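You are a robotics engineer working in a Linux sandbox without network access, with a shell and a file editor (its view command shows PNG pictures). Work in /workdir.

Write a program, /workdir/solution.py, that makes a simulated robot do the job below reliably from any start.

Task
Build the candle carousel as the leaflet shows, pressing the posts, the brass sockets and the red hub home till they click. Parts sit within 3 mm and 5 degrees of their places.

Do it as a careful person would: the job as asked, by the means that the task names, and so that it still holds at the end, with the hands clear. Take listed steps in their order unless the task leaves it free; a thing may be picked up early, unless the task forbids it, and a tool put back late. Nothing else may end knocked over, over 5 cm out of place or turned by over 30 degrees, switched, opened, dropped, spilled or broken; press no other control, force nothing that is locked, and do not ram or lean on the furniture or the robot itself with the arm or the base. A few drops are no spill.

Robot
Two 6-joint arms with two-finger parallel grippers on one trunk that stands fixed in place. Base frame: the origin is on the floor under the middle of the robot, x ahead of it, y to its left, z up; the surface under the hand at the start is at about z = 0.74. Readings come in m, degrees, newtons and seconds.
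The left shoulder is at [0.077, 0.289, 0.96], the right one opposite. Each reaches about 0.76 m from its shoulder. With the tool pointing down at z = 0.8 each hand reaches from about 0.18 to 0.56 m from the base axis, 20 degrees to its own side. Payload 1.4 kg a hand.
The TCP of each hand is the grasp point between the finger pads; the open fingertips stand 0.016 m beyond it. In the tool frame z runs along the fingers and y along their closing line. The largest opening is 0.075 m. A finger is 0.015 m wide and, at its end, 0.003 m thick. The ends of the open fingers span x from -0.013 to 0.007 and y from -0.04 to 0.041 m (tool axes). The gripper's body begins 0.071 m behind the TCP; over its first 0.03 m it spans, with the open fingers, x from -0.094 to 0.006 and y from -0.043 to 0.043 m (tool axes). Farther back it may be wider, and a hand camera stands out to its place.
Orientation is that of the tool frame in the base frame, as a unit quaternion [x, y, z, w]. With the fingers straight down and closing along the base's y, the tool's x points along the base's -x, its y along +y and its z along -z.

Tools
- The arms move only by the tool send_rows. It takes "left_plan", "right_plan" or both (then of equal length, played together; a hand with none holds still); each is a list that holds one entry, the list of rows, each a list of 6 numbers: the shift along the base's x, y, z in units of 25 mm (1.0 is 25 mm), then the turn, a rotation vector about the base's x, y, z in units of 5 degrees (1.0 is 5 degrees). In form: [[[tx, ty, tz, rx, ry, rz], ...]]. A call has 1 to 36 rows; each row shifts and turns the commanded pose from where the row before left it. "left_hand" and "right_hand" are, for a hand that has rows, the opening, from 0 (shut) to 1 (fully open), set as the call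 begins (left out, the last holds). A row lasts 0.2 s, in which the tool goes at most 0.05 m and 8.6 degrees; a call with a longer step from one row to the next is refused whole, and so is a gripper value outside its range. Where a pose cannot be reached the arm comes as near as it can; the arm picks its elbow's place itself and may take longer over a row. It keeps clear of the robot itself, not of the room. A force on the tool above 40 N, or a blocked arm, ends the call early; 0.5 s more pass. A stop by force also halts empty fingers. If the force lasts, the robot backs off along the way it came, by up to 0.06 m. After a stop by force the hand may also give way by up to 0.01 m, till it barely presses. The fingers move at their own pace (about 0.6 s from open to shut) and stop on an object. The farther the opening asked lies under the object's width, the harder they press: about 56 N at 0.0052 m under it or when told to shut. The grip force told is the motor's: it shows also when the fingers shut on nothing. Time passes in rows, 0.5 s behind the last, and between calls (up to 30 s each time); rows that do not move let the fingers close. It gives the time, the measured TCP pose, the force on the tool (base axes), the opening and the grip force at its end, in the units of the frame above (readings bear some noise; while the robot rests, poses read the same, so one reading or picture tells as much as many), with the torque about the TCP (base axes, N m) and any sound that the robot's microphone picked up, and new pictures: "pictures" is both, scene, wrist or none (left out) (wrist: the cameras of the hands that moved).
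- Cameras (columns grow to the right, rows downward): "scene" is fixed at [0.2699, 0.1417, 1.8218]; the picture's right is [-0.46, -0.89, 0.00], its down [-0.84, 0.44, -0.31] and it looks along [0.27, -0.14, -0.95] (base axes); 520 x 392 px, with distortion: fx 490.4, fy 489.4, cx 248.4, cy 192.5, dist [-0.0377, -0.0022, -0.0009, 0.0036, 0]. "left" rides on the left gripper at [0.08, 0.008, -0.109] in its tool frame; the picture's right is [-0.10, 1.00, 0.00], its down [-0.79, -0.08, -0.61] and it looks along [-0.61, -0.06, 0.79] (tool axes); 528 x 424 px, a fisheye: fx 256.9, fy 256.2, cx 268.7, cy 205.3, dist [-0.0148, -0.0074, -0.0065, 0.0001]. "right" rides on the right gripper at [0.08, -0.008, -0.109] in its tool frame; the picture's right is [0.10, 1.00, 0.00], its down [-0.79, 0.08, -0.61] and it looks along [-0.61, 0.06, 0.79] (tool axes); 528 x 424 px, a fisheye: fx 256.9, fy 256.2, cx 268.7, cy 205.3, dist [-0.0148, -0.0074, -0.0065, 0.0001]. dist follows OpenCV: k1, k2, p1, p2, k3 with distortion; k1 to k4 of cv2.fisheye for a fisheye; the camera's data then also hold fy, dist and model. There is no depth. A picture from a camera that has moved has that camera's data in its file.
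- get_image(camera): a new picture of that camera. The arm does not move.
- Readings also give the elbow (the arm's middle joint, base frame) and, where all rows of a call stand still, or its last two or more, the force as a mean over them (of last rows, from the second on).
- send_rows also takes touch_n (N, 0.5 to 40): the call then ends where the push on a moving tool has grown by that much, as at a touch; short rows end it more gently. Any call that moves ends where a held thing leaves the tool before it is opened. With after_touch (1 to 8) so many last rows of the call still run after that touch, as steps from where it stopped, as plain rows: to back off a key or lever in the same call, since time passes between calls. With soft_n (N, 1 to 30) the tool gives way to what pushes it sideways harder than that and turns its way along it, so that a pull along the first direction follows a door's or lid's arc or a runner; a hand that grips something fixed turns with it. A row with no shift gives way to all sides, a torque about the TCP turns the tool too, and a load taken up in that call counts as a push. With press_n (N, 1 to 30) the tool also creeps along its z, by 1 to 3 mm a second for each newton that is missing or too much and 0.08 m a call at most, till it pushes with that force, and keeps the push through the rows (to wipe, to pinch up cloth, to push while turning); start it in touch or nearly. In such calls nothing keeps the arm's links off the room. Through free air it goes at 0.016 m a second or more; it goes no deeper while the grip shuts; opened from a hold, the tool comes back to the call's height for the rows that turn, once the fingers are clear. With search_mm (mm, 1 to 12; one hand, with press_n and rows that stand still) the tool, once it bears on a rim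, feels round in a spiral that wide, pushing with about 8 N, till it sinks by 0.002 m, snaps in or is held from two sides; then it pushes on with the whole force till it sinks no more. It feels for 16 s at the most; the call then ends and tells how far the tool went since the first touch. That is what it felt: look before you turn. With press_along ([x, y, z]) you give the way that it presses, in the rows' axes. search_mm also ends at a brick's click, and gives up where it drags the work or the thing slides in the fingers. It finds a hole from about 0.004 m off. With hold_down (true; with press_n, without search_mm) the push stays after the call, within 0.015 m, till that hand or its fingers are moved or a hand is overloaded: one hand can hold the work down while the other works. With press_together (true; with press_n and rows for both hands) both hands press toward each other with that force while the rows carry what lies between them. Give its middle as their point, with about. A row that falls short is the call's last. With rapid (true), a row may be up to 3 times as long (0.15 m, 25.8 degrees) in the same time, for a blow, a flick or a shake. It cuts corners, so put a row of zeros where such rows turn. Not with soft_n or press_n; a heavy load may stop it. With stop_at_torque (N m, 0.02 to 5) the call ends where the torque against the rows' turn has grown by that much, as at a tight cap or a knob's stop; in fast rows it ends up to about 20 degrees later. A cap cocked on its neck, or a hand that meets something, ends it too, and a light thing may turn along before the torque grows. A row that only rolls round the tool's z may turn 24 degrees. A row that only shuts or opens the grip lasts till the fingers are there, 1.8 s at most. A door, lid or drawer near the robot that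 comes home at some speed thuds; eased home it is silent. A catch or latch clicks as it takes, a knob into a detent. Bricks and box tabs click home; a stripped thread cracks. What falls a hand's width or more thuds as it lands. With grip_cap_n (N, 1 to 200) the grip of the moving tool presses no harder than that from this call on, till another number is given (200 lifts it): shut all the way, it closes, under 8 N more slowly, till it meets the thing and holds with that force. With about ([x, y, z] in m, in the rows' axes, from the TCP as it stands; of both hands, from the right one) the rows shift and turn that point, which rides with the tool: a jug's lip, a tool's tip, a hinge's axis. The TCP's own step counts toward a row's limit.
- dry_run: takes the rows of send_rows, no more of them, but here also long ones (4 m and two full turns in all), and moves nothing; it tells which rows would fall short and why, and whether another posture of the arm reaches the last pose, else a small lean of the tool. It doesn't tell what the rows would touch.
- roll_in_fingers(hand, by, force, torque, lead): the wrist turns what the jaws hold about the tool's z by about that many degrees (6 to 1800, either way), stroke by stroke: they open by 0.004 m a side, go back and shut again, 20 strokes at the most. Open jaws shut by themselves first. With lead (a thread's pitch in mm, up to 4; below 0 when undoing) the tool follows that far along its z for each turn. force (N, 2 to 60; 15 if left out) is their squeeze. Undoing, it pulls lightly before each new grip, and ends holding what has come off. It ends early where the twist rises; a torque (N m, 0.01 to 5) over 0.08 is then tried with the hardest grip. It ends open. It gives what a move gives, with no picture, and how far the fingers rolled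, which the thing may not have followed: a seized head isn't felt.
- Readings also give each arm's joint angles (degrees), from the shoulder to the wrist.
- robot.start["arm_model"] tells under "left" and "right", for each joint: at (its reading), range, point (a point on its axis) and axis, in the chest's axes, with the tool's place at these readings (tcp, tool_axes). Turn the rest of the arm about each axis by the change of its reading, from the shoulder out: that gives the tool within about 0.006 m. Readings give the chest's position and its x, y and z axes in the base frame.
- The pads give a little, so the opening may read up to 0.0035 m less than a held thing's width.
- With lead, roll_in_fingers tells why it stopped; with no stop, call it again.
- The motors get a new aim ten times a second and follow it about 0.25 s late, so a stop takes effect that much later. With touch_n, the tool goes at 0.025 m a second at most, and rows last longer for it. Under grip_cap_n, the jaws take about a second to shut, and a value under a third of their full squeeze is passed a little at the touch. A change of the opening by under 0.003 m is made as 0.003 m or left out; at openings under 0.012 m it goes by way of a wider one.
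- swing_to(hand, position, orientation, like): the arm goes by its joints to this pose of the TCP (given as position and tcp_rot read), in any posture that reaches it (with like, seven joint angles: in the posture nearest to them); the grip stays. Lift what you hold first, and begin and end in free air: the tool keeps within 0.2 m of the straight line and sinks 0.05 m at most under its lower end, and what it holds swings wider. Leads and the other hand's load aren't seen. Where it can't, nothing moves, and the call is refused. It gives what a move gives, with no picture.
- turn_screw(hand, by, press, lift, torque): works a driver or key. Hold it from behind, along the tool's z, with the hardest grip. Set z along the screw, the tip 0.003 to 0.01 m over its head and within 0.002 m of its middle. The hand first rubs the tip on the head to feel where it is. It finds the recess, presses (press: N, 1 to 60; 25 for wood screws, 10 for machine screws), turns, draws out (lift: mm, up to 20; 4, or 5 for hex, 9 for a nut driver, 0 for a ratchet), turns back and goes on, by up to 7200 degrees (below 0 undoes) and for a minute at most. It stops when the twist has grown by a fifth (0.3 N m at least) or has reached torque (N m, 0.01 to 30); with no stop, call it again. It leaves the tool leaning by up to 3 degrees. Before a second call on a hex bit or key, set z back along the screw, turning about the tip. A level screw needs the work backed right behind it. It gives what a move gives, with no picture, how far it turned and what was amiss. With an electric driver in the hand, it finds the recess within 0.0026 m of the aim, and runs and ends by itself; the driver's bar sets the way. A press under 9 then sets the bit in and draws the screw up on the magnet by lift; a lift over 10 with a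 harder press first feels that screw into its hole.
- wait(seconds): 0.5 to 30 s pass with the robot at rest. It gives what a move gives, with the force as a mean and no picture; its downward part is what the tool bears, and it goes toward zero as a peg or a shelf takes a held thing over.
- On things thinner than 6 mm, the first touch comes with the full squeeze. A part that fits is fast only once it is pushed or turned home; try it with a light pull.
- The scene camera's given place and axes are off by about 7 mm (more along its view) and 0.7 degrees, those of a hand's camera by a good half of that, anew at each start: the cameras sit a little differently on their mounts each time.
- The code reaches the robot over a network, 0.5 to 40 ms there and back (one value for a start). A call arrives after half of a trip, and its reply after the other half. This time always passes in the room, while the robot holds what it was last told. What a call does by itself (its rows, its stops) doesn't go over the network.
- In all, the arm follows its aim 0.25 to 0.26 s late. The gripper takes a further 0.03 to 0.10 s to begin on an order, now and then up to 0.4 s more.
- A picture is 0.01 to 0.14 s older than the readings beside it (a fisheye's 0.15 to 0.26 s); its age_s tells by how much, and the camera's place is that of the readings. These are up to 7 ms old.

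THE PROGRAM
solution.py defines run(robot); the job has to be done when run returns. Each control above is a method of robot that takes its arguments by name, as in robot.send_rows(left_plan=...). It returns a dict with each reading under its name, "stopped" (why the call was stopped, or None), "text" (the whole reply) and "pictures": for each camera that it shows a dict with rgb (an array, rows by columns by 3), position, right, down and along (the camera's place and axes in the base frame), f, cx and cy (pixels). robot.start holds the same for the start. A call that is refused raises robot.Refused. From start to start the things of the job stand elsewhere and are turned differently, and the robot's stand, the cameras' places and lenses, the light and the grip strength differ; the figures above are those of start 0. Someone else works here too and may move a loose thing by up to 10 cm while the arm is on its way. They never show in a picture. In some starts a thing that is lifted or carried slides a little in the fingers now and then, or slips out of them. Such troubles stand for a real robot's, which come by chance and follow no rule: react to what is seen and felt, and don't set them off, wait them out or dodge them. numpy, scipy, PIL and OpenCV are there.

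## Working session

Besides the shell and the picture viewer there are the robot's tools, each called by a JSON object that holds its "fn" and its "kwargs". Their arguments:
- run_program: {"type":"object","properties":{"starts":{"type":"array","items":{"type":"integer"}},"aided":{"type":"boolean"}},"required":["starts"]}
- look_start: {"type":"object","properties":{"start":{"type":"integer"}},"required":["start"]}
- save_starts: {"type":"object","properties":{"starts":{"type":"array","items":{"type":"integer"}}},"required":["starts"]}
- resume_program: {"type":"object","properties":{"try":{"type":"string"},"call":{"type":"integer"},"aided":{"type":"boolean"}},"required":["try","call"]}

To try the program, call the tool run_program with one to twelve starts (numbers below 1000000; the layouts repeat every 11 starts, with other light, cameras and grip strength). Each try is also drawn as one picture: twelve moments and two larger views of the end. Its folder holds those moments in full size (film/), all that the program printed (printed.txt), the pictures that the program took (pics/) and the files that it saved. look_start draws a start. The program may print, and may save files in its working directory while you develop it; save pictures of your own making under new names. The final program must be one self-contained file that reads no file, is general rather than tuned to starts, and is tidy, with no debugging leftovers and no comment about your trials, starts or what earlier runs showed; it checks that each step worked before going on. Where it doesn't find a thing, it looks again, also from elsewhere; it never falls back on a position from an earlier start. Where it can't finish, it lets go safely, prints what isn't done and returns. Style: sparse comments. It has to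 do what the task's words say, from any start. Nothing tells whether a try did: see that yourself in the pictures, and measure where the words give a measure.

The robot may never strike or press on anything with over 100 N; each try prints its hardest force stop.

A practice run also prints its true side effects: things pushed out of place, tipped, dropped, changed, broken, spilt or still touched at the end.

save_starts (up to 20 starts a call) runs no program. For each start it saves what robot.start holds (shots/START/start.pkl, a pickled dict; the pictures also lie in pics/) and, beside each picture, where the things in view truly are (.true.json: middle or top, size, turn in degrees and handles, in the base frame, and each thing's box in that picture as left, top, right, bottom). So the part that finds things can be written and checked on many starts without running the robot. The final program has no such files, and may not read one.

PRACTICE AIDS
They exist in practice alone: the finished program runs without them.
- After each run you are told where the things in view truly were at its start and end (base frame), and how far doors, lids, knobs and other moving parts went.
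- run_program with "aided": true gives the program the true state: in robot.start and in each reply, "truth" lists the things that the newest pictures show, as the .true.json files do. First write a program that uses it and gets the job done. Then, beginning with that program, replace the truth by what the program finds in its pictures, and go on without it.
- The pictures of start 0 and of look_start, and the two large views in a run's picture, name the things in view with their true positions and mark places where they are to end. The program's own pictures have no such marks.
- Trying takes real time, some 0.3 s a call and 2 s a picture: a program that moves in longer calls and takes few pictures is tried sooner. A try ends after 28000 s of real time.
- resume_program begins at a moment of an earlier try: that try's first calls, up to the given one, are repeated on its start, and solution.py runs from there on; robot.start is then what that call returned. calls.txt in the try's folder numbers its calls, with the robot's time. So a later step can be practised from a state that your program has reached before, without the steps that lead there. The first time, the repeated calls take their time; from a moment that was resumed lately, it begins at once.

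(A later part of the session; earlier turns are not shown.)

```bash
cd /workdir; cat src/40_see.py src/50_arm.py
```

```text
# ---------------------------------------------------------------- seeing

def lookup(image, uv):
    flat = np.ascontiguousarray(uv.reshape(-1, uv.shape[-2], 2), np.float32)
    found = cv2.remap(image, flat, None, cv2.INTER_LINEAR, borderMode=cv2.BORDER_REPLICATE)
    return found.reshape(uv.shape[:-1] + image.shape[2:])


class Shot:
    """A picture, its colour maps, and the matching of known shapes against it."""

    def __init__(self, camera, picture):
        self.camera, self.world, self.lens = camera, camera.world, picture
        self.height, self.width = picture['rgb'].shape[:2]
        rgb = cv2.GaussianBlur(picture['rgb'].astype(np.float32), (0, 0), 0.6)
        if not hasattr(camera, 'balance'):
            camera.balance = self.white_balance(rgb)
        rgb *= camera.balance
        logs = np.log(rgb + 15)
        grey = rgb.mean(2)
        bleached = 1 + 1.5 * ramp(grey, 170, 235)
        a, b = (logs[..., 0] - logs[..., 1]) * bleached, (logs[..., 1] - logs[..., 2]) * bleached
        closed = cv2.morphologyEx(rgb[..., 0], cv2.MORPH_CLOSE, np.ones((25, 25), np.uint8))
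        self.maps = {
            'wood': ramp(a + b, 0.06, 0.25) * ramp(b - 0.45 * a, -0.06, 0.03) * ramp(a, -0.08, -0.01) * ramp(grey, 15, 40),
            'brass': ramp(a + b, 0.35, 0.8) * ramp(b - 0.6 * a, -0.05, 0.1),
            'red': ramp(a - 1.6 * np.maximum(b, 0), 0.04, 0.22),
            'green': ramp(-a, 0.1, 0.25) * ramp(b, -0.05, 0.05),
            'white': ramp(rgb.min(2), 90, 150) * ramp(np.abs(a + b) / bleached, 0.35, 0.2),
            'hole': ramp(1 - rgb[..., 0] / (closed + 1), 0.12, 0.5),
        }
        for name in ('wood', 'brass'):
            self.maps[name] = np.maximum(self.maps[name], 0.7 * ramp(picture['rgb'].min(2).astype(np.float32), 215, 240))
        self.maps['rim'] = self.maps['wood']
        self.dark = ramp(rgb.max(2), 45, 20)
        self.tones = np.dstack([grey, 1.2 * (rgb[..., 0] - rgb[..., 1]), 1.2 * (rgb[..., 1] - rgb[..., 2])])

    def white_balance(self, rgb):
        """Gains that give the bare table top its usual bluish grey."""
        x, y = np.meshgrid(np.linspace(0.25, 0.6, 40), np.linspace(-0.5, 0.35, 80))
        uv, seen = self.project(np.c_[x.ravel(), y.ravel(), np.full(x.size, TABLE)])
        colours = lookup(rgb, uv)[seen]
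        colours = colours[(np.ptp(colours, axis=1) < 0.4 * colours.max(1)) & (abs(colours.mean(1) - 100) < 45)]
        if len(colours) < 100:
            return np.ones(3, np.float32)
        gains = np.array([0.93, 1, 1.08]) / np.median(colours / colours[:, 1:2], axis=0)
        return np.clip(gains ** 0.8, 0.85, 1.18).astype(np.float32)

    def still(self):
        """Fixes the camera where it is, so that the picture can still be used when the arm has moved on."""
        self.camera = Body(self.world, 'still', nominal=self.camera.pose())
        return self

    def project(self, points, T=None):
        """Pixels of base-frame points, and which of them fall within the picture."""
        return project(self.lens, apply(inverse(self.camera.pose() if T is None else T), points))

    def outline(self, bodies, spacing=3.0):
        """Samples along the visible outlines: where each lies and how it moves with the state."""
        T = self.camera.pose()
        eye, rows = T[:3, 3], []
        for index, body in enumerate(bodies):
            B = body.pose()
            local_eye = apply(inverse(B), eye)
            for solid in body.solids:
                k = solid.outline(local_eye)
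                if solid.colour is None or not k.any():
                    continue
                a, b, out = apply(B, solid.a[k]), apply(B, solid.b[k]), (solid.n0[k] + solid.n1[k]) @ B[:3, :3].T
                lengths = norm(unit(a - eye) - unit(b - eye), axis=1) * self.lens['f']
                step = np.clip(lengths.sum() / 120, spacing * (0.6 if solid.colour == 'hole' else 1), 3 * spacing)
                lengths /= np.where(norm((a + b) / 2 - self.world.focus, axis=1) < 0.016, 0.4 * spacing, step)
                ends = np.cumsum(lengths)
                at = np.arange(0.5, ends[-1])
                e = np.searchsorted(ends, at)
                points = b[e] + (a[e] - b[e]) * ((ends[e] - at) / lengths[e])[:, None]
                across = unit(np.cross(b[e] - a[e], points - eye))
                across *= np.sign((across * out[e]).sum(1))[:, None]
                rows.append((points, across, unit(b[e] - a[e]), np.full(len(at), index), np.full(len(at), solid.colour)))
        if not rows:
            return None
        points, across, along, owner, colour = (np.concatenate(r) for r in zip(*rows))
        uv, seen = self.project(points, T)
        hidden, behind = trace(self.world, self.camera, eye, points + across * 0.7 * MM)
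        k = seen & ~hidden
        if k.sum() < 6:
            return None
        points, across, along, owner, colour, uv = points[k], across[k], along[k], owner[k], colour[k], uv[k]
        rate = np.stack([self.project(points + d, T)[0] - uv for d in np.eye(3) * 1e-5], -1) / 1e-5
        tangent = unit((rate @ along[..., None])[..., 0])
        normal = tangent[:, ::-1] * [1, -1]
        normal *= np.sign((normal * (rate @ across[..., None])[..., 0]).sum(1))[:, None]
        per_twist = np.concatenate([rate, np.cross(points[:, None], rate)], -1)
        camera = self.camera.jacobian()
        J = np.zeros((len(uv), 2, len(self.world.x)))
        for index, body in enumerate(bodies):
            J[owner == index] = per_twist[owner == index] @ (body.jacobian() - camera)
        return dict(points=points, uv=uv, normal=normal, J=J, owner=owner, colour=colour, plain=behind[k] == colour)

    def colour_at(self, colour, uv):
        """For each sample (the last axis but one of uv), how well its own colour shows there."""
        found = np.zeros(uv.shape[:-1], np.float32)
        for name in np.unique(colour):
            found[..., colour == name] = lookup(self.maps[name], uv[..., colour == name, :])
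        return found

    def search(self, o, L):
        """Tries many states that the filter deems possible; gives the one whose outlines fit the colours best."""
        k = np.flatnonzero(~o['plain'])
        k = k[::len(k) // 250 + 1]
        if len(k) < 6:
            return np.zeros(L.shape[1])
        moves = (o['J'][k] @ L).reshape(2 * len(k), -1)
        squares, V = np.linalg.eigh(moves.T @ moves / len(k))
        n = min(int((squares > 0.6).sum()), 9)
        if n == 0:
            return np.zeros(L.shape[1])
        V, reach = V[:, -n:].T, np.sqrt(squares[-1])
        moves = V @ moves.T
        uv, normal, colour = o['uv'][k], o['normal'][k], o['colour'][k]
        mean, shape = np.zeros(n), np.eye(n) * 1.4
        for count, gap in ((1500, 0.5), (500, 0.3), (400, 0.15), (300, 0.1), (300, 0.0)):
            y = mean + RANDOM.standard_normal((count, n)) @ shape.T * RANDOM.uniform(0.3, 1.2, (count, 1))
            at = uv + (y @ moves).reshape(count, -1, 2)
            gap = np.clip(gap * reach, 1.2, 6)
            inside = self.colour_at(colour, at - normal * min(gap, 2.5))
            outside = self.colour_at(colour, at + normal * gap)
            score = (inside * (1.2 - outside)).mean(1) * 40 - 0.5 * (y ** 2).sum(1)
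            best = y[np.argsort(-score)[:20]]
            mean = best[:5].mean(0)
            shape = np.linalg.cholesky((best - mean).T @ (best - mean) / 12 + 0.1 * shape @ shape.T)
        return best[0] @ V

    def edges(self, o):
        """Candidate edges along each sample's normal: their offsets in pixels and their merits."""
        s = np.arange(-8, 8.1, 0.5)
        line = o['uv'] + o['normal'] * s[:, None, None]
        tangent = o['normal'][:, ::-1] * [0.7, -0.7]
        tones = (lookup(self.tones, line + tangent) + lookup(self.tones, line - tangent)) / 2
        own = self.colour_at(o['colour'], line)
        step = norm(tones[2:] - tones[:-2], axis=2)
        low, middle, high = step[3:-5], step[4:-4], step[5:-3]
        offsets = s[5:-5, None] + 0.25 * (high - low) / np.maximum(2 * middle - low - high, 1e-6)
        inside, outside = np.maximum(own[1:-9], own[2:-8]), np.minimum(own[9:-1], own[10:])
        inside = np.maximum(inside, 0.5 * lookup(self.dark, line[1:-9]))
        strength = ramp(middle / (tones[5:-5, :, 0] + 40), 0.015, 0.12)
        merit = strength * (0.1 + 0.9 * inside) * np.where(o['plain'], 0.4, 1 - 0.75 * outside)
        darker = tones[3:-7, :, 0] < tones[7:-3, :, 0]
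        merit *= (middle >= low) & (middle > high) & (darker | (o['colour'] != 'hole'))
        return np.where(merit > 0, offsets, 0), merit

    def match(self, bodies):
        """Fits the bodies' outlines and updates the filter. Gives (share found, samples) for each body."""
        world = self.world
        prior = world.x.copy()
        values, vectors = np.linalg.eigh(world.P)
        L = vectors[:, values > 1e-14] * np.sqrt(values[values > 1e-14])
        o = self.outline(bodies)
        if o is None:
            return [(0.0, 0)] * len(bodies)
        y = self.search(o, L)
        for widths in ((2.0, 1.5, 1.2), (1.2, 0.9, 0.8, 0.8)):
            world.x = prior + L @ y
            o = self.outline(bodies)
            if o is None:
                world.x = prior
                return [(0.0, 0)] * len(bodies)
            offsets, merit = self.edges(o)
            H = (o['normal'][:, None] @ o['J'])[:, 0] @ L
            # Blur and shading swell and shift each outline by a fraction of a pixel.
            swell = 0.4 * (o['colour'][:, None] == np.unique(o['colour']))
            owners = o['owner'][:, None] == np.arange(len(bodies))
            H = np.hstack([H, swell, 0.2 * owners * o['normal'][:, :1], 0.2 * owners * o['normal'][:, 1:]])
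            z = start = np.r_[y, np.zeros(H.shape[1] - len(y))]
            for width in widths:
                near = merit * np.exp(-0.5 * ((offsets - H @ (z - start)) / width) ** 2)
                weight = near.sum(0) / (near.sum(0) + 0.08)
                seen = (near * offsets).sum(0) / (near.sum(0) + 1e-12)
                A = np.eye(len(z)) + H.T @ (H * weight[:, None])
                z = np.linalg.solve(A, H.T @ (weight * (seen + H @ start)))
            y = z[:L.shape[1]]
        world.x = prior + L @ y
        world.P = L @ np.linalg.inv(A)[:len(y), :len(y)] @ L.T
        self.surprise = norm(y)
        inner = o['uv'] - o['normal'] * np.array([1.5, 3])[:, None, None]
        good = weight * (0.3 + 0.7 * ramp(self.colour_at(o['colour'], inner).max(0), 0.1, 0.5))
        shaded = lookup(self.dark, inner).min(0) * (o['colour'] != 'hole')
        counts = (np.where(o['plain'], 0.3, 1) * (1 - 0.9 * shaded))[:, None] * owners
        self.last = o, weight, seen, H @ (z - start)
        return list(zip(good @ counts / (counts.sum(0) + 1e-9), counts.sum(0)))

    def candidates(self, body, resting, region, yaws):
        """Likely poses of a body that rests on a level face, by the footprints of its colours."""
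        cell, half = 3 * MM, 60
        x, y = np.meshgrid(np.arange(region[0] - 0.16, region[1] + 0.16, cell),
                           np.arange(region[2] - 0.16, region[3] + 0.16, cell))
        layers = {}
        for part in body.group():
            T = resting @ inverse(body.pose()) @ part.pose()
            for solid in part.solids:
                if solid.colour not in (None, 'hole'):
                    corners = apply(T, np.vstack([solid.a, solid.b]))
                    hull = cv2.convexHull((corners[:, :2] / cell * 16).astype(np.int32))
                    colour = solid.colour.replace('rim', 'wood' if T[2, 2] < 0.9 else 'white')
                    footprint, heights = layers.setdefault(colour, (np.zeros((2 * half + 1,) * 2, np.uint8), []))
                    cv2.fillConvexPoly(footprint, hull + 16 * half, 1, shift=4)
                    heights.append((corners[:, 2].mean(), cv2.contourArea(hull) + 1))
        scores, total = np.zeros((len(yaws),) + x.shape, np.float32), 0
        with left_out(body):
            floor = ground(self.world, np.c_[x.ravel(), y.ravel(), np.zeros(x.size)])
            for colour, (footprint, heights) in layers.items():
                heights, areas = np.transpose(heights)
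                shown = self.evidence(colour, (floor + UP * (heights @ areas / areas.sum())).reshape(x.shape + (3,)))
                away = cv2.distanceTransform(1 - footprint, cv2.DIST_L2, 3)
                ring = (away > 2) & (away < 7)
                kernel = (footprint / footprint.sum() - ring / ring.sum()).astype(np.float32)
                share = footprint.sum() ** 0.3
                total += share
                for i, yaw in enumerate(yaws):
                    turned = cv2.warpAffine(kernel, cv2.getRotationMatrix2D((half, half), -yaw, 1), kernel.shape)
                    scores[i] += share * cv2.filter2D(shown, -1, turned, borderType=cv2.BORDER_CONSTANT)
        best = scores.max(0) * ((x > region[0]) & (x < region[1]) & (y > region[2]) & (y < region[3]))
        found = []
        for _ in range(3):
            i, j = np.unravel_index(best.argmax(), best.shape)
            here = scores[:, max(i - 1, 0):i + 2, max(j - 1, 0):j + 2].max((1, 2)) / total * (best[i, j] > 0)
            while here.max() > max(0.7 * best[i, j] / total, 0.1):
                yaw = yaws[here.argmax()] * DEG
                found.append((here.max(), pose(floor[i * x.shape[1] + j], UP * yaw) @ resting))
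                here[np.abs(wrap(np.array(yaws) * DEG - yaw)) < 40 * DEG] = 0
            best[np.hypot(x - x[i, j], y - y[i, j]) < 0.025] = 0
        return found

    def evidence(self, colour, grid):
        """How much the picture speaks for an unknown thing of this colour at each point of a grid."""
        uv, seen = self.project(grid)
        hidden, behind = (a.reshape(seen.shape) for a in
                          trace(self.world, self.camera, self.camera.pose()[:3, 3], grid.reshape(-1, 3)))
        tones = np.clip(lookup(self.tones, uv) + [0, 60, 60], 0, 255).astype(np.uint8)
        usual = cv2.medianBlur(tones, 21).astype(np.float32)
        odd = ramp(norm(tones - usual, axis=2) / (usual[..., 0] + 40), 0.04, 0.22)
        shown = lookup(self.maps[colour], uv)
        alike = (behind == colour) | (behind == 'wood') & (colour == 'brass')
        return (np.where(alike, odd * (0.5 + 0.5 * shown) - 0.25, shown - 0.4) * (seen & ~hidden)).astype(np.float32)

    def best_turn(self, body, period):
        """The turn about a body's axis that best explains its holes and riders, and its score."""
        spots = np.array([(0, 0, 0), (2, 0, 0), (-2, 0, 0), (0, 2, 0), (0, -2, 0)]) * MM
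        to_body, marks, colours = inverse(body.pose()), [], []
        riders = [b for b in body.group() if b.parent is body and b.known]
        for part, solid in [(body, s) for s in body.solids if s.colour == 'hole'] + [(b, b.solids[1]) for b in riders if b.kind in ('tree', 'vane')]:
            middle = apply(to_body @ part.pose(), solid.middle)
            if part is not body or all(norm(b.local()[:2, 3] - middle[:2]) > 5 * MM for b in riders):
< truncated lines 254-435 >
...""
        start = self.true_joints()
        T = self.chain.forward(np.linspace(start, q, 9))[0]
        length = norm(np.diff(T[:, :3, 3], axis=0), axis=1).sum() + 0.25 * norm(turn_between(T[:-1], T[1:]), axis=1).sum()
        seconds = max(length / 0.2, np.abs(q - start).max() / (25 * DEG))
        self.follow(start + (q - start) * eased(seconds / pace)[:, None])

    def line(self, goal, speed=0.06, **options):
        """A straight move of the tool, slowed where it asks much of the joints."""
        T, q = self.pose(), self.true_joints()
        shift, turn = goal[:3, 3] - T[:3, 3], turn_between(T, goal)
        length = max(norm(shift) + 0.15 * norm(turn), 0.25 * np.abs(self.chain.solve(goal, q)[0] - q).max())
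        self.glide(np.array([shifted(pose(turn=turn * t) @ shifted(T, -T[:3, 3]), T[:3, 3] + shift * t)
                             for t in eased(length / speed)]), **options)

    def glide(self, poses, **options):
        path, reached = self.chain.solve(poses, self.true_joints())
        reached = np.cumprod(reached & (path[:, 2] > 12 * DEG)) > 0
        if reached.mean() < 0.5:
            raise Trouble(f'the {self.side} arm cannot reach that far')
        self.follow(path[reached], **options)

    def nudge(self, change):
        """Moves the joints by fractions of a degree, with a short pulse past their friction."""
        way, before = np.sign(change), self.q
        size = np.abs(change + (way * self.LASH - self.play)) * (way != 0)
        size = np.minimum(size, 0.6 * DEG)
        which = ((way > 0).astype(int), np.arange(6))
        push = self.friction(before) + self.breakaway[which] + np.sqrt(5 * DEG * size)
        self.send(self.idle(before) + way * np.array([push, size, size]))
        moved = self.q - before
        lack = np.sqrt(5 * DEG * size) - np.sqrt(5 * DEG * np.maximum(moved * way, 0))
        self.breakaway[which] = np.clip(self.breakaway[which] + 0.3 * lack * (way != 0), -0.9 * DEG, 1.4 * DEG)
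        self.reckon(np.sign(moved) * (way == 0) * (np.abs(moved) > 0.6 * DEG))

    def miss(self, goal, point):
        """The shift of a point of the tool, and the turn, that remain to the goal."""
        T = self.pose()
        return np.r_[apply(goal, point) - apply(T, point), turn_between(T, goal)]

    def rates(self, point):
        return self.chain.jacobian(self.true_joints(), apply(self.pose(), point))

    def fall(self, point):
        """The shift and turn, for each metre of descent, when the shoulder alone lowers a point of the tool."""
        way = self.rates(point)[:, 1]
        return way / -way[2]

    def settle(self, goal, point, weights, within, falling=False):
        """Nudges a point of the tool onto its goal or, if `falling`, onto the line along which it will fall there."""
        for _ in range(7):
            miss, J = self.miss(goal, point), self.rates(point)
            used = np.arange(6) > (2 if falling else 0)
            if falling:
                miss, J = miss + self.fall(point) * miss[2], J + np.outer(self.fall(point), J[2])
            miss, J = miss * weights, J * weights[:, None]
            for _ in range(5):
                A = J * used
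                change = np.linalg.solve(A.T @ A + 0.03 ** 2 * np.eye(6), A.T @ miss)
                effect = np.where(used, np.abs(change) * norm(J, axis=0), 1)
                if effect.min() > 0.3 * MM:
                    break
                used[effect.argmin()] = False
            if norm(J @ (change * used)) < within:
                return
            self.nudge(0.8 * change * used)

    def give(self, rates, force):
        """How far the joint commands must lead for a point that moves at these rates to bear with a force."""
        return force @ rates[..., :3, :] * (1 / self.STIFFNESS + self.SAG)

    def dip(self, point, depth):
        """Lowers a point by the shoulder alone; the other joints stick, so that it keeps to its line."""
        lead = self.friction(self.q)[1] + 0.3 * DEG + depth / -self.rates(point)[2, 1] * np.r_[0, eased(depth / 0.012), 1]
        self.send(self.idle(self.q) + np.outer(lead, SHOULDER))

    def wiggle(self, point, down=4.0, sideways=1.5):
        """Bears down lightly while pushing round in a circle, to work a peg off a rim and into its hole."""
        friction, rates = self.friction(self.q), self.rates(point)
        lead = self.give(rates, -down * UP) + friction * SHOULDER
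        rows = [0.5 * lead * SHOULDER, lead * [1, 1, 0.5, 0.3, 0.3, 0.3], lead]
        for angle in np.arange(1, 13) * 55 * DEG:
            push = self.give(rates, sideways * np.array([np.cos(angle), np.sin(angle), 0]))
            rows.append(lead + push + np.clip(3 * push, -friction, friction) * [0, 0, 0, 1, 1, 0])
        self.send(self.idle(self.q) + np.array(rows + [lead, 0.5 * lead, 0.3 * friction * SHOULDER]))

    def push(self, point, force):
        """One stroke: bears straight down at a point of the tool and eases off again. True if something clicked."""
        rest, rates = self.idle(self.q), self.rates(point)
        give = self.give(rates, -force * UP)
        rows = int(np.clip(norm(rates[:3] @ give) / 0.014, 3, 21))
        share = np.r_[np.linspace(0, 1, rows + 1)[1:], 1, 1, np.linspace(1, 0, rows // 2 + 2)[1:]]
        try:
            self.send(rest + give * share[:, None])
        except Blocked:
            self.send(np.linspace(self.command, rest, 5)[1:])
        note('push', force, self.pose()[:3, 3] * 1000, self.clicked)
        return self.clicked

    def set_width(self, width):
        self.send(self.idle(self.q)[None])
        self.gripping = width == 0
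        self.send(self.command[None], **{self.side + '_hand': float(np.clip(width / FULL_WIDTH, 0, 1))})

    def reach(self, q):
        """How far the joints are from the ends of their useful ranges."""
        low = np.maximum(self.chain.low, np.array([-90, -90, 18, -90, 15, -180]) * DEG)
        high = np.minimum(self.chain.high, np.array([90, 180, 168, 90, 165, 180]) * DEG)
        return np.minimum(q - low, high - q).min(-1)

    def leeway(self, commands):
        """How far the commanded camera stays from the zone around the trunk that the robot refuses to enter."""
        eye = (self.model.forward(commands)[0] @ self.camera.nominal)[..., :3, 3]
        over = eye[..., [0, 2]] - [0.165, 0.84]
        return norm(np.maximum(over, 0), axis=-1) + np.minimum(over.max(-1), 0) - 0.025

    def posture(self, targets):
        """Postures for tool poses, and the reach that each has to spare."""
        bearing = np.arctan2(*(targets[..., :2, 3] - self.chain.points[0, :2]).T[::-1])
        q, reached = self.chain.solve(targets, EASY - np.eye(6)[0] * np.asarray(bearing)[..., None])
        return q, np.where(reached, self.reach(q), -1)

    def clearance(self, q, width=None, cap=0.03, floor=TABLE):
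        """The least gap, up to `cap`, between the arm with its load and all else, for a stack of postures."""
        T = self.chain.forward(q)[0]
        width = self.width if width is None else width
        carried = [(self, np.eye(4))] + [(f, pose((0, s * width / 2, 0))) for f, s in zip(self.fingers, (-1, 1))]
        carried += [(b, b.local()) for b in self.world.bodies if b.parent is self and b.kind in KINDS and b.known]
        things = [(s, b.pose()) for b in self.world.bodies if b.present() and not b.rides_on(self) for s in b.solids if s.hides]
        middles, sizes = np.array([apply(B, s.middle) for s, B in things]), np.array([s.size for s, _ in things])
        other_balls, other_radii = self.other.links(self.other.true_joints())
        other_radii = other_radii + (0.01 if self.other.known else -1)
        balls, radii = self.links(q)
        gap = np.minimum(cap, (norm(balls[:, :, None] - other_balls, axis=-1) - radii[:, None] - other_radii).min((1, 2)))
        gap = np.minimum(gap, (balls[..., 2] - radii).min(1) - floor)
        near = norm(balls[:, :, None] - middles, axis=-1).min((0, 1)) < sizes + 0.05 + cap
        for solid, B in [t for t, n in zip(things, near) if n]:
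            gap = np.minimum(gap, (solid.distance(apply(inverse(B), balls)) - radii).min(1))
        for body, local in carried:
            for solid in body.solids:
                if not solid.hides:
                    continue
                S = T @ local
                middle, points = apply(S, solid.middle[None]), apply(S, solid.balls[:, :3])
                fingertip = body.kind == 'finger' and solid is body.solids[0]
                gap = np.minimum(gap, points[..., 2].min(1) - floor + (4 * MM if fingertip else 0 if body.kind in KINDS else -5 * MM))
                gap = np.minimum(gap, (solid.distance(apply(inverse(S), other_balls)) - other_radii).min(1))
                near = norm(middle - middles, axis=-1) - sizes - solid.size < gap[:, None]
                for j in np.flatnonzero(near.any(0)):
                    k, (other, B) = np.flatnonzero(near[:, j]), things[j]
                    k = k[other.distance(apply(inverse(B), middle[k, 0])) - solid.size < gap[k]]
                    if len(k):
                        there = other.distance(apply(inverse(B), points[k])) - solid.balls[:, 3]
                        back = solid.distance(apply(inverse(S[k]) @ B, other.balls[:, :3])) - other.balls[:, 3]
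                        gap[k] = np.minimum(gap[k], np.minimum(there.min(1), back.min(1)))
        return gap

    def room(self, *args, **options):
        """The clearance once the other arm is out of the way."""
        with left_out(self.other):
            return self.clearance(*args, **options)

    def crowded(self, q):
        """Whether the other arm is in the way of any of these postures."""
        rest = [b for b in self.world.bodies if not b.rides_on(self) and not b.rides_on(self.other)]
        with left_out(*rest):
            return self.clearance(q, floor=0).min() < 0.029

    def way_out(self, q, gauge):
        """The posture that ends the best straight line from a tight posture into the open."""
        T, start = self.chain.forward(q)[0], gauge(q[None], cap=0.04)[0]
        back = -unit((T[:3, 2] + 0.3 * unit(T[:3, 3] - self.chain.points[0])) * [1, 1, 0])
        ways = unit(np.array([up * UP + away * back + aside * np.cross(UP, back) for up in (0, 0.4, 1)
                              for away in (-0.4, 0, 0.4, 1) for aside in (-0.5, 0, 0.5) if up or away or aside]))
        paths, costs, options = np.tile(q, (len(ways), 1)), np.zeros(len(ways)), [(10 * max(ROOMY - start, 0), q)]
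        for distance in np.r_[0.004, np.arange(0.01, 0.16, 0.01)] if start < ROOMY else ():
            paths, reached = self.chain.solve(shifted(np.tile(T, (len(ways), 1, 1)), ways * distance), paths, 6)
            gaps = gauge(paths, cap=0.04)
            costs = costs + 0.002 + 0.25 * np.maximum(ROOMY - gaps, 0) + 20 * np.maximum(start - 0.5 * MM - gaps, 0)
            k = np.flatnonzero(reached & (self.reach(paths) > min(self.reach(q), 2 * DEG) - DEG))
            options += zip(costs[k] + 10 * np.maximum(ROOMY - gaps[k], 0), paths[k])
            k = k[costs[k] < min(cost for cost, _ in options)]
            ways, paths, costs = ways[k], paths[k], costs[k]
            if not len(k):
                break
        return min(options, key=lambda option: option[0])[1]

    def withdraw(self):
        """Leaves a tight spot; straight up at first if the hand or its load touches something."""
        q = self.true_joints()
        if self.clearance(q[None])[0] < MM:
            poses = np.array([shifted(self.pose(), UP * rise) for rise in np.arange(0.01, 0.07, 0.01)])
            self.line(poses[self.clearance(self.chain.solve(poses, q)[0], cap=0.003).argmax()], 0.03, free=False)
        goal = self.chain.forward(self.way_out(self.true_joints(), self.clearance))[0]
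        if norm(self.miss(goal, PAD)[:3]) > 2 * MM:
            note('withdraw', self.miss(goal, PAD)[:3] * 1000)
            self.line(goal)

    def waypoints(self, ends, count):
        """Roomy postures above and behind the two ends of a way."""
        T = self.chain.forward(ends)[0][np.arange(count) % 2]
        back = unit((T[:, :3, 3] - self.chain.points[0]) * [1, 1, 0] + 0.6 * T[:, :3, 2] * [1, 1, 0])
        size = RANDOM.uniform(0.1, 1, (count, 1)) ** 0.5
        shift = RANDOM.uniform(0, 0.26, (count, 1)) * UP - RANDOM.uniform(0, 0.24, (count, 1)) * back
        q = self.chain.solve(shifted(T, size * (shift + RANDOM.normal(0, 0.025, (count, 3)))), ends[np.arange(count) % 2], 8)[0]
        q += (ends.mean(0) - q) * np.clip(RANDOM.normal(0, 0.5, (count, 1)), 0, 1) * [1, 0, 0, 0, 1, 1] * size
        q = np.clip(q, self.chain.low + 4 * DEG, np.minimum(self.chain.high - 4 * DEG, 148 * DEG))
        return q[(self.clearance(q) > 0.027) & (self.chain.forward(q)[0][:, 0, 3] > 0.2)]

    def travel(self, goal):
        """Goes to a posture by the shortest roomy way."""
        self.withdraw()
        nodes = np.array([self.true_joints(), goal])
        tight, ends, lacks = self.clearance(nodes), self.chain.forward(nodes)[0][:, :3, 3], {}

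        def lack(i, j):
            if (i, j) not in lacks:
                q = np.linspace(nodes[i], nodes[j], int(np.abs(nodes[j] - nodes[i]).max() / (1.5 * DEG)) + 4)
                away = norm(self.chain.forward(q)[0][:, None, :3, 3] - ends, axis=-1)
                wanted = np.minimum((tight + 0.15 * away).min(1) - 3 * MM, 0.026)
                lacks[i, j] = ((wanted - self.clearance(q)) / np.maximum(wanted, 2 * MM)).max()
            return lacks[i, j]

        for count, allowed in ((0, 0), (24, 0), (24, 0.15), (30, 0.3), (40, 0.5), (60, 0.7)):
            if count:
                nodes = np.vstack([nodes, self.waypoints(nodes[:2], count)])
            cost = 0.25 + norm((nodes[:, None] - nodes) * [1, 1, 0.8, 0.5, 0.4, 0.2], axis=-1)
            for i, j in [edge for edge, value in lacks.items() if value > allowed]:
                cost[i, j] = cost[j, i] = 0
            for _ in range(60):
                previous, route = dijkstra(cost, indices=0, return_predecessors=True)[1], [1]
                while previous[route[0]] >= 0:
                    route.insert(0, previous[route[0]])
                if route[0] != 0:
                    break
                blocked = next(((i, j) for i, j in zip(route, route[1:]) if lack(*sorted((i, j))) > allowed), None)
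                if blocked is None:
                    note('route', len(route), allowed, len(lacks))
                    for i in route[1:]:
                        self.swing(nodes[i], 1 - allowed)
                    return
                cost[blocked] = cost[blocked[::-1]] = 0
                for i in set(blocked) - {0, 1}:
                    cost[i] += 0.12 * (cost[i] > 0)
        raise NoWay(f'the {self.side} arm finds no free way')


def eased(seconds):
    t = np.linspace(0, 1, max(int(np.ceil(seconds / 0.2 * 1.25)), 2) + 1)[1:]
    return 0.5 * t + 0.5 * t * t * (3 - 2 * t)
```

```bash
cd /workdir; cat src/60_bench.py
```

```text
# ---------------------------------------------------------------- the bench

class Kind:
    """How a part is gripped and fitted, in mm.

    `grips` lie on its middle line, and the pads stay `back` from them. `gates` are the heights over its seat at which
    it enters a hole, `rests` the directions in its own frame that may point down when it lies loose."""

    def __init__(self, side, width, grips, tip, gates, rests=(), press=False, turns=None, lever=0, back=0):
        self.side, self.width, self.grips, self.tip = side, width * MM, grips, tip * MM
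        self.gates, self.depth, self.rests = np.array(gates) * MM, gates[0] * MM, rests
        self.press, self.turns, self.lever, self.back = press, turns, lever * MM, back * MM
        self.opening = min(self.width + 0.016, FULL_WIDTH)


KINDS = {
    'pin': Kind('right', 5, [(0, 0, 17, 0)], 0, [0]),
    'post': Kind('right', 15, [(0, 0, z, 0) for z in (75, 90)], -13.3, [13.3], [(1, 0, 0)], press=True),
    'turntable': Kind('left', 7, [(0, 0, z, 0) for z in (80, 95, 110)], 0, [23], [-UP, (1, 0, 0.31)]),
    'tree': Kind('right', 23.8, [(0, 0, 14.5, 0)], -7.5, [7.5], [(1, 0, 0.16)]),
    'bar': Kind('right', 26, [(0, y, 6, 90) for y in (-26, -11)], 0, [44, 16.2], [-UP, (1, 0, 0)],
                turns=(0, 180), lever=78, back=6.5),
    'socket': Kind('right', 20.8, [(0, 0, 18, 0)], -10.6, [10.6], [(1, 0, 0.2), (1, 0, -1), UP, -UP], press=True),
    'candle': Kind('right', 14, [(0, 0, z, 0) for z in (40, 50)], 0, [15], [(1, 0, 0), -UP]),
    'hub': Kind('left', 58, [(0, 0, 13, 0)], 0, [16], [-UP, UP, (1, 0, 0)], press=True),
    'vane': Kind('left', 10, [(x, 0, 6, 0) for x in (25, 19)], -17, [17],
                 [(0.18, 0.63, -0.75), (0.1, -0.62, 0.77), (-0.14, 0.99, -0.06)], turns=(0,), lever=15, back=6.5),
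}
WORK_AREA = {'base': (0.3, 0.66, -0.22, 0.14), 'tray': (0.4, 0.7, -0.52, -0.18), 'rack': (0.18, 0.55, 0.08, 0.42),
             'turntable': (0.38, 0.72, 0.0, 0.36), 'hub': (0.36, 0.7, 0.12, 0.47), 'bar': (0.24, 0.56, -0.48, -0.1)}
SEARCH_TURNS = {'tray': np.arange(-42, 43, 3), 'rack': np.arange(-51, 52, 3), 'bar': np.arange(-90, 90, 5)}
HOLE_PERIOD = {'base': 360, 'turntable': 120, 'hub': 60}
VIEWS = [('right', 0.33, -0.25, 10, 25), ('left', 0.33, 0.25, -10, 25), ('right', 0.43, -0.36, -10, 25),
         ('left', 0.43, 0.27, 10, 25), ('right', 0.40, -0.13, 40, 15), ('left', 0.40, 0.14, -40, 15),
         ('right', 0.28, -0.36, -25, 5), ('left', 0.27, 0.32, 25, 5)]
SLIDE = np.array([1.5 * MM, 0.25 * MM, 1.5 * MM, 0.6 * DEG, 2 * DEG, 0.6 * DEG])
U = np.array([1e3, 1e3, 1e3, 57.3, 57.3, 57.3])


def overhang(part, grips):
    """How far the pads' middle lies over the part's top. A push squeezes out a part that is held by the fingertips."""
    return apply(grips, PAD[None])[..., 0, 2] - part.corners()[:, 2].max()


def note(*words):
    pass


class Bench:
    """The arms, the cameras and the kit, and the looking that keeps them known."""

    def __init__(self, robot):
        self.robot, world, shapes = robot, World(), kit_shapes()
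        self.world, self.shares = world, {}
        self.arms = {side: Arm(world, side, robot) for side in ('left', 'right')}
        self.arms['left'].other, self.arms['right'].other = self.arms['right'], self.arms['left']
        scene = Body(world, 'camera', (), None, camera_pose(robot.start['pictures']['scene']), spread(6, 10, 0.7, 0.7))
        self.cameras = {'scene': scene, **{side: arm.camera for side, arm in self.arms.items()}}
        self.table = Body(world, 'table', (), None, pose((0.5, 0, TABLE)), spread(0, 1.5, 0.1, 0))
        Body(world, 'trunk', [box(None, (100, 172), (-520, 520), (740, 835))])
        self.fence = Body(world, 'fence', [box(None, (700, 900), (-700, 600), (740, 1020)),
                                           box(None, (400, 900), (-900, -545), (740, 835))])
        self.things = {kind: Body(world, kind, shapes[kind], self.table, sd=np.zeros(6)) for kind in WORK_AREA}
        self.missing = list(self.things.values())
        for thing in self.missing:
            thing.known = False
        self.base, self.turntable, self.hub = (self.things[k] for k in ('base', 'turntable', 'hub'))
        self.pin = Body(world, 'pin', shapes['pin'], self.base, place(z=26), np.zeros(6))
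        self.stock = {kind: [Body(world, kind, shapes[kind], self.things['tray'], place(*p), spread(0.4, 0.3, 0.7, 0))
                             for p in places] for kind, places in TRAY_PLACES.items()}
        self.stock['vane'] = [Body(world, 'vane', shapes['vane'], self.things['rack'],
                                   place(*p) @ pose(turn=(0, 2 * DEG, 0)), spread(0.4, 0.3, 0.7, 1)) for p in RACK_PLACES]
        self.slots = {kind: (parts[0].parent, [part.nominal for part in parts]) for kind, parts in self.stock.items()}

    def level(self, T):
        """The pose on the table, in the table's frame, that lies under T."""
        T = inverse(self.table.pose()) @ T
        return pose((*T[:2, 3], 0), UP * heading(T[:3, 0]))

    def root(self, body):
        while body.parent is not self.table and body.parent not in self.arms.values():
            body = body.parent
        return body

    def stands(self, body):
        """Whether this is one of the larger things, upright on the table."""
        return body.kind in WORK_AREA and body.parent is self.table and body.local()[2, 2] > 0.99 and body.local()[2, 3] < 0.006

    def lose(self, part):
        """Forgets a part, all but the place where it was last."""
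        part.put(self.table, inverse(self.table.pose()) @ part.pose(), np.zeros(6))
        part.known = False

    def slide(self, part, scale=1.0):
        """Allows for a held part's having slid between the pads."""
        part.loosen(SLIDE * scale, inverse(part.local()) @ pose(PAD))

    def shot(self, name):
        return Shot(self.cameras[name], self.robot.get_image(camera=name)['pictures'][name])

    def fit(self, shot, bodies):
        """Matches a group. Gives the share of its outlines that was found (None if out of view) and each body's."""
        saved, shares, quality = self.world.save(), {}, None
        while bodies:
            result = shot.match(bodies)
            note('fit', shot, bodies, result)
            shares.update({b: share for b, (share, count) in zip(bodies, result) if count > 10})
            total = sum(count for _, count in result)
            if quality is None and total > 12:
                quality = sum(share * count for share, count in result) / total - 0.05 * max(shot.surprise - 6, 0)
            bad = [b for b in bodies if shares.get(b, 1) < 0.35]
            if total > 12 and quality >= 0.35 and not bad:
                break
            self.world.restore(saved)
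            if total <= 12 or quality < 0.35:
                break
            bodies = [b for b in bodies if b not in bad]
        return quality, shares

    def mishaps(self, shot, thing, quality, shares):
        """Sets the state, turn by turn, to what may have befallen a thing."""
        rotor, viewer = self.turntable, shot.camera.parent
        if thing.parent is not self.table:
            self.slide(thing, np.array([3, 1, 3, 1, 4, 1]))
            yield
            held, down = thing.local(), -thing.parent.pose()[2, :3]
            sunk = [shifted(held, down * depth * MM) for depth in (8, 16, 24, 32, 42, -8)]
            swung = [pose(PAD, (0, angle * DEG, 0)) @ pose(-PAD) @ held for angle in (15, -15, 30, -30, 50, -50)]
            for T in [T for T in sunk if overhang(thing, inverse(T)) < 8 * MM] + (swung if quality < 0.55 else []):
                thing.put(thing.parent, T, np.zeros(6))
                self.slide(thing, np.array([3, 2, 3, 2, 4, 2]))
                yield
            return
        if viewer and viewer.other.gripping and not viewer.gripping:
            # The working camera has just seen the thing, so it is rather the watching arm that is off.
            self.world.P[viewer.scatter, viewer.scatter] += (0.8 * DEG) ** 2
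            yield
        thing.loosen(spread(7, 0, 0, 3))
        if rotor.parent is thing:
            rotor.loosen(spread(0, 0, 0, 8))
        yield
        if rotor.parent is thing and any(share < 0.5 for body, share in shares.items() if body.rides_on(rotor)):
            shot.match([b for b in thing.group() if not b.rides_on(rotor)])
            turn = shot.best_turn(self.hub if self.hub.parent is rotor else rotor, 360)[0]
            rotor.put(thing, rotor.local() @ place(yaw=turn), spread(0.3, 0.3, 0.5, 4))
            yield

    def track(self, shot, thing):
        """Follows a thing, also if it has shifted. Gives the share of it that was seen, or None if it is out of view."""
        def merit(quality, shares):
            return (quality or 0) + 0.2 * min(shares.values(), default=0)

        # The holding hand's own camera sees a part far better than the others do.
        held, own = thing.parent is not self.table, thing.parent is shot.camera.parent
        good, least = 0.85 if own else 0.76, 0.9 if held and not own else 0.55
        before = self.world.save()
        best = self.fit(shot, thing.group())
        if best[0] is not None and merit(*best) < good:
            state = self.world.save()
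            self.world.restore(before)
            for _ in self.mishaps(shot, thing, *best):
                other = self.fit(shot, thing.group())
                if merit(*other) > max(merit(*best) + 0.1, least):
                    note('shifted', thing.kind, best[0], other[0])
                    best, state = other, self.world.save()
                self.world.restore(before)
                if merit(*best) > good:
                    break
            self.world.restore(state)
        if best[0] is not None and best[0] < 0.45 and self.stands(thing):
            found = self.find(shot, thing)
            if found:
                return found
        self.shares.update(best[1])
        return best[0]

    def find(self, shot, thing):
        """Seeks a thing where such things stand, or around where it last stood."""
        saved, last = self.world.save(), thing.pose()
        region, turns = WORK_AREA[thing.kind], SEARCH_TURNS.get(thing.kind, [0])
        if thing.known:
            region = last[[0, 0, 1, 1], 3] + [-0.14, 0.14, -0.14, 0.14]
            turns = [heading(last[:3, 0]) / DEG] if thing.kind in HOLE_PERIOD else turns
        for score, T in shot.candidates(thing, np.eye(4), region, turns):
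            if score < 0.35:
                continue
            thing.put(self.table, self.level(T), spread(6, 0.2, 0.1, 4))
            if thing.kind in HOLE_PERIOD and len(thing.group()) <= 2:
                shot.match([thing])
                turn, dark = shot.best_turn(thing, HOLE_PERIOD[thing.kind])
                T = thing.pose() @ place(yaw=turn)
                self.world.restore(saved)
                note('holes', thing.kind, turn, dark)
                if dark < 0.4:
                    continue
                thing.put(self.table, self.level(T), spread(6, 0.2, 0.1, 4))
            quality, shares = self.fit(shot, thing.group())
            note('find', thing.kind, score, T[:3, 3], quality, list(shares.values()))
            if (quality or 0) > 0.6 and shares.get(thing, 1) > 0.5 and np.median(list(shares.values())) > 0.5:
                self.shares.update(shares)
                self.missing = [t for t in self.missing if t is not thing]
                return quality
            self.world.restore(saved)

    def look(self, name, *wanted):
        """Takes a picture and matches the wanted bodies in it; `shares` then tells how well each was seen."""
        shot, self.shares = self.shot(name), {}
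        for root in dict.fromkeys(self.root(b) for b in wanted):
            before = root.pose()
            quality = self.track(shot, root)
            if quality is not None and quality < 0.35 and (root.parent is self.table or root.parent.side == name):
                if self.stands(root):
                    self.missing.append(root)
                elif root.parent is self.table:
                    self.lose(root)
                raise Trouble(f'the {root.kind} is not where it was')
            if root.parent is self.table and norm(root.pose()[:3, 3] - before[:3, 3]) > 0.015:
                root.loosen(spread(10, 0, 0, 3))
                raise Trouble(f'the {root.kind} has moved')

    def scan(self, name):
        """Follows all things on the table in one picture, and seeks the missing ones."""
        shot, self.shares = self.shot(name), {}
        for thing in sorted(self.things.values(), key=lambda t: t in self.missing):
            if thing in self.missing:
                if thing.known or name == 'scene' or np.mean(WORK_AREA[thing.kind][2:]) * (1 - 2 * (name == 'right')) > -0.08:
                    self.find(shot, thing)
            elif thing.known and thing.parent is self.table:
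                self.track(shot, thing)
        return shot

    def view(self, arm, tools, gap=ROOMY):
        """Takes the hand to the first of these poses that has room, if there is one."""
        q, reach = arm.posture(np.array(tools))
        q = q[(reach > 0) & (arm.room(q, cap=0.08) > gap)]
        if len(q):
            self.go(arm, q[:1])
        return len(q) > 0

    def survey(self, least=0):
        """Looks over the table from above until all that stands on it is known."""
        for i, (side, x, y, yaw, pitch) in enumerate(VIEWS):
            if i >= least and not self.missing:
                return
            tools = [shifted(tool_turn(yaw * DEG, pitch * DEG), (x, y, z)) for z in (0.96, 1, 1.04)]
            if self.view(self.arms[side], tools, 0.07 if self.missing and not least else ROOMY):
                self.scan(side)
        if self.missing:
            for arm in self.arms.values():
                self.park(arm)
            self.scan('scene')
        if self.missing:
            raise Trouble('not found: ' + ', '.join(t.kind for t in self.missing))

    def park(self, arm):
        way = 1 if arm.side == 'left' else -1
        q = arm.posture(shifted(tool_turn(way * 0.5, 0.1), (0.24, way * 0.43, 0.98)))[0]
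        if np.abs(q - arm.true_joints()).max() > 0.1:
            arm.travel(q)

    def go(self, arm, postures):
        """Travels to the first of these postures, with the other arm clear of them all."""
        if arm.crowded(postures):
            self.park(arm.other)
        try:
            arm.travel(postures[0])
        except NoWay:
            self.park(arm.other)
            arm.travel(postures[0])

    def outlooks(self, arm, marks, liking, postures, part):
        """Postures in which a hand's camera sees the marks, clear of the other arm's coming postures; and their merits.

        `liking` rates the lines of sight, given their directions and lengths."""
        n, middle, other, mount = 2500, marks.mean(0), arm.other, arm.camera.local()
        T = tool_turn(heading(middle - arm.chain.points[0]) + RANDOM.uniform(-1.3, 1.3, n), RANDOM.uniform(-0.1, 1.35, n))
        ray = unit(np.c_[RANDOM.uniform(-0.55, 0.1, n), RANDOM.uniform(-0.9, 0.9, n), np.ones(n)])
        T[:, :3, 3] = middle - (T[:, :3, :3] @ (mount[:3, 3] + ray * RANDOM.uniform(0.15, 0.34, (n, 1)))[..., None])[..., 0]
        T[0] = arm.pose()
        eyes = (T @ mount)[:, :3, 3]
        uv, seen = project(self.robot.start['pictures'][arm.side], apply(inverse(T @ mount), marks))
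        merit = liking(unit(middle - eyes), norm(middle - eyes, axis=1)) * seen.all(1)
        merit *= ramp(norm(uv.mean(1) - [265, 190], axis=1), 330, 120) * ramp(uv[..., 1].min(1), 20, 70)
        merit[0] *= 1.25
        order = np.argsort(-merit)[:1200]
        q, reach = arm.posture(T[order])
        order, q = order[reach > 6 * DEG][:400], q[reach > 6 * DEG][:400]
        merit[order] *= 0.7 + 0.3 * ramp(q[:, 2], 25 * DEG, 45 * DEG)
        now = other.q
        for posture in [other.true_joints(), *postures]:
            other.q = posture - other.error(posture)
            free = arm.clearance(q, cap=0.04) > np.where(order, 0.036, 0.031) if len(q) else []
            order, q = order[free], q[free]
        with left_out(arm, part):
            hidden = np.array([trace(self.world, other.camera, eyes[i], marks)[0].mean() for i in order[:60]])
        other.q = now
        return [(value, arm, posture) for value, posture in zip(merit[order[:60]] * (1 - hidden) ** 2, q)]

    def take_outlook(self, outlooks):
        """Moves a hand to the best of these outlooks that it gets to, and gives its arm."""
        for merit, arm, q in sorted(outlooks, key=lambda outlook: -outlook[0])[:3]:
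            note('outlook', arm.side, merit, len(outlooks))
            with suppress(NoWay):
                if np.abs(q - arm.true_joints()).max() > 0.5 * DEG:
                    arm.travel(q)
                return arm

    def watch(self, arm, marks, part, postures):
        """Sets the idle arm to see the marks across the working camera's line of sight in the last of its postures."""
        own = unit(marks.mean(0) - (arm.other.chain.forward(postures[-1])[0] @ arm.other.camera.local())[:3, 3])

        def liking(sight, length):
            return norm(np.cross(sight, own), axis=1) / (length + 0.1) * ramp(-sight[:, 2], 0.05, 0.3) * ramp(-sight[:, 2], 0.95, 0.5)

        watching = self.take_outlook(self.outlooks(arm, marks, liking, postures, part))
        if not watching:
            self.park(arm)
        return watching

    def peer_at(self, point, part, earlier=(), wide=False):
        """Takes a picture of a point with either hand: from above, or else across the earlier pictures' lines of sight."""
        def liking(sight, length):
            across = [ramp(norm(np.cross(sight, unit(point - shot.camera.pose()[:3, 3])), axis=1), 0, 0.85) for shot in earlier]
            slope = np.min(across, 0) * ramp(-sight[:, 2], 0.15, 0.4) if earlier else ramp(-sight[:, 2], 0.3, 1)
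            return slope * (ramp(length, 0.1, 0.26) if wide else 1 / length)

        marks = point + np.array([(0, 0, 8), (10, 0, 3), (-10, 0, 3), (0, 10, 3), (0, -10, 3)]) * MM
        arm = self.take_outlook([outlook for arm in self.arms.values() if norm(point - arm.chain.points[0]) < 0.8
                                 for outlook in self.outlooks(arm, marks, liking, [], part)])
        return [self.scan(arm.side).still()] if arm else []
```

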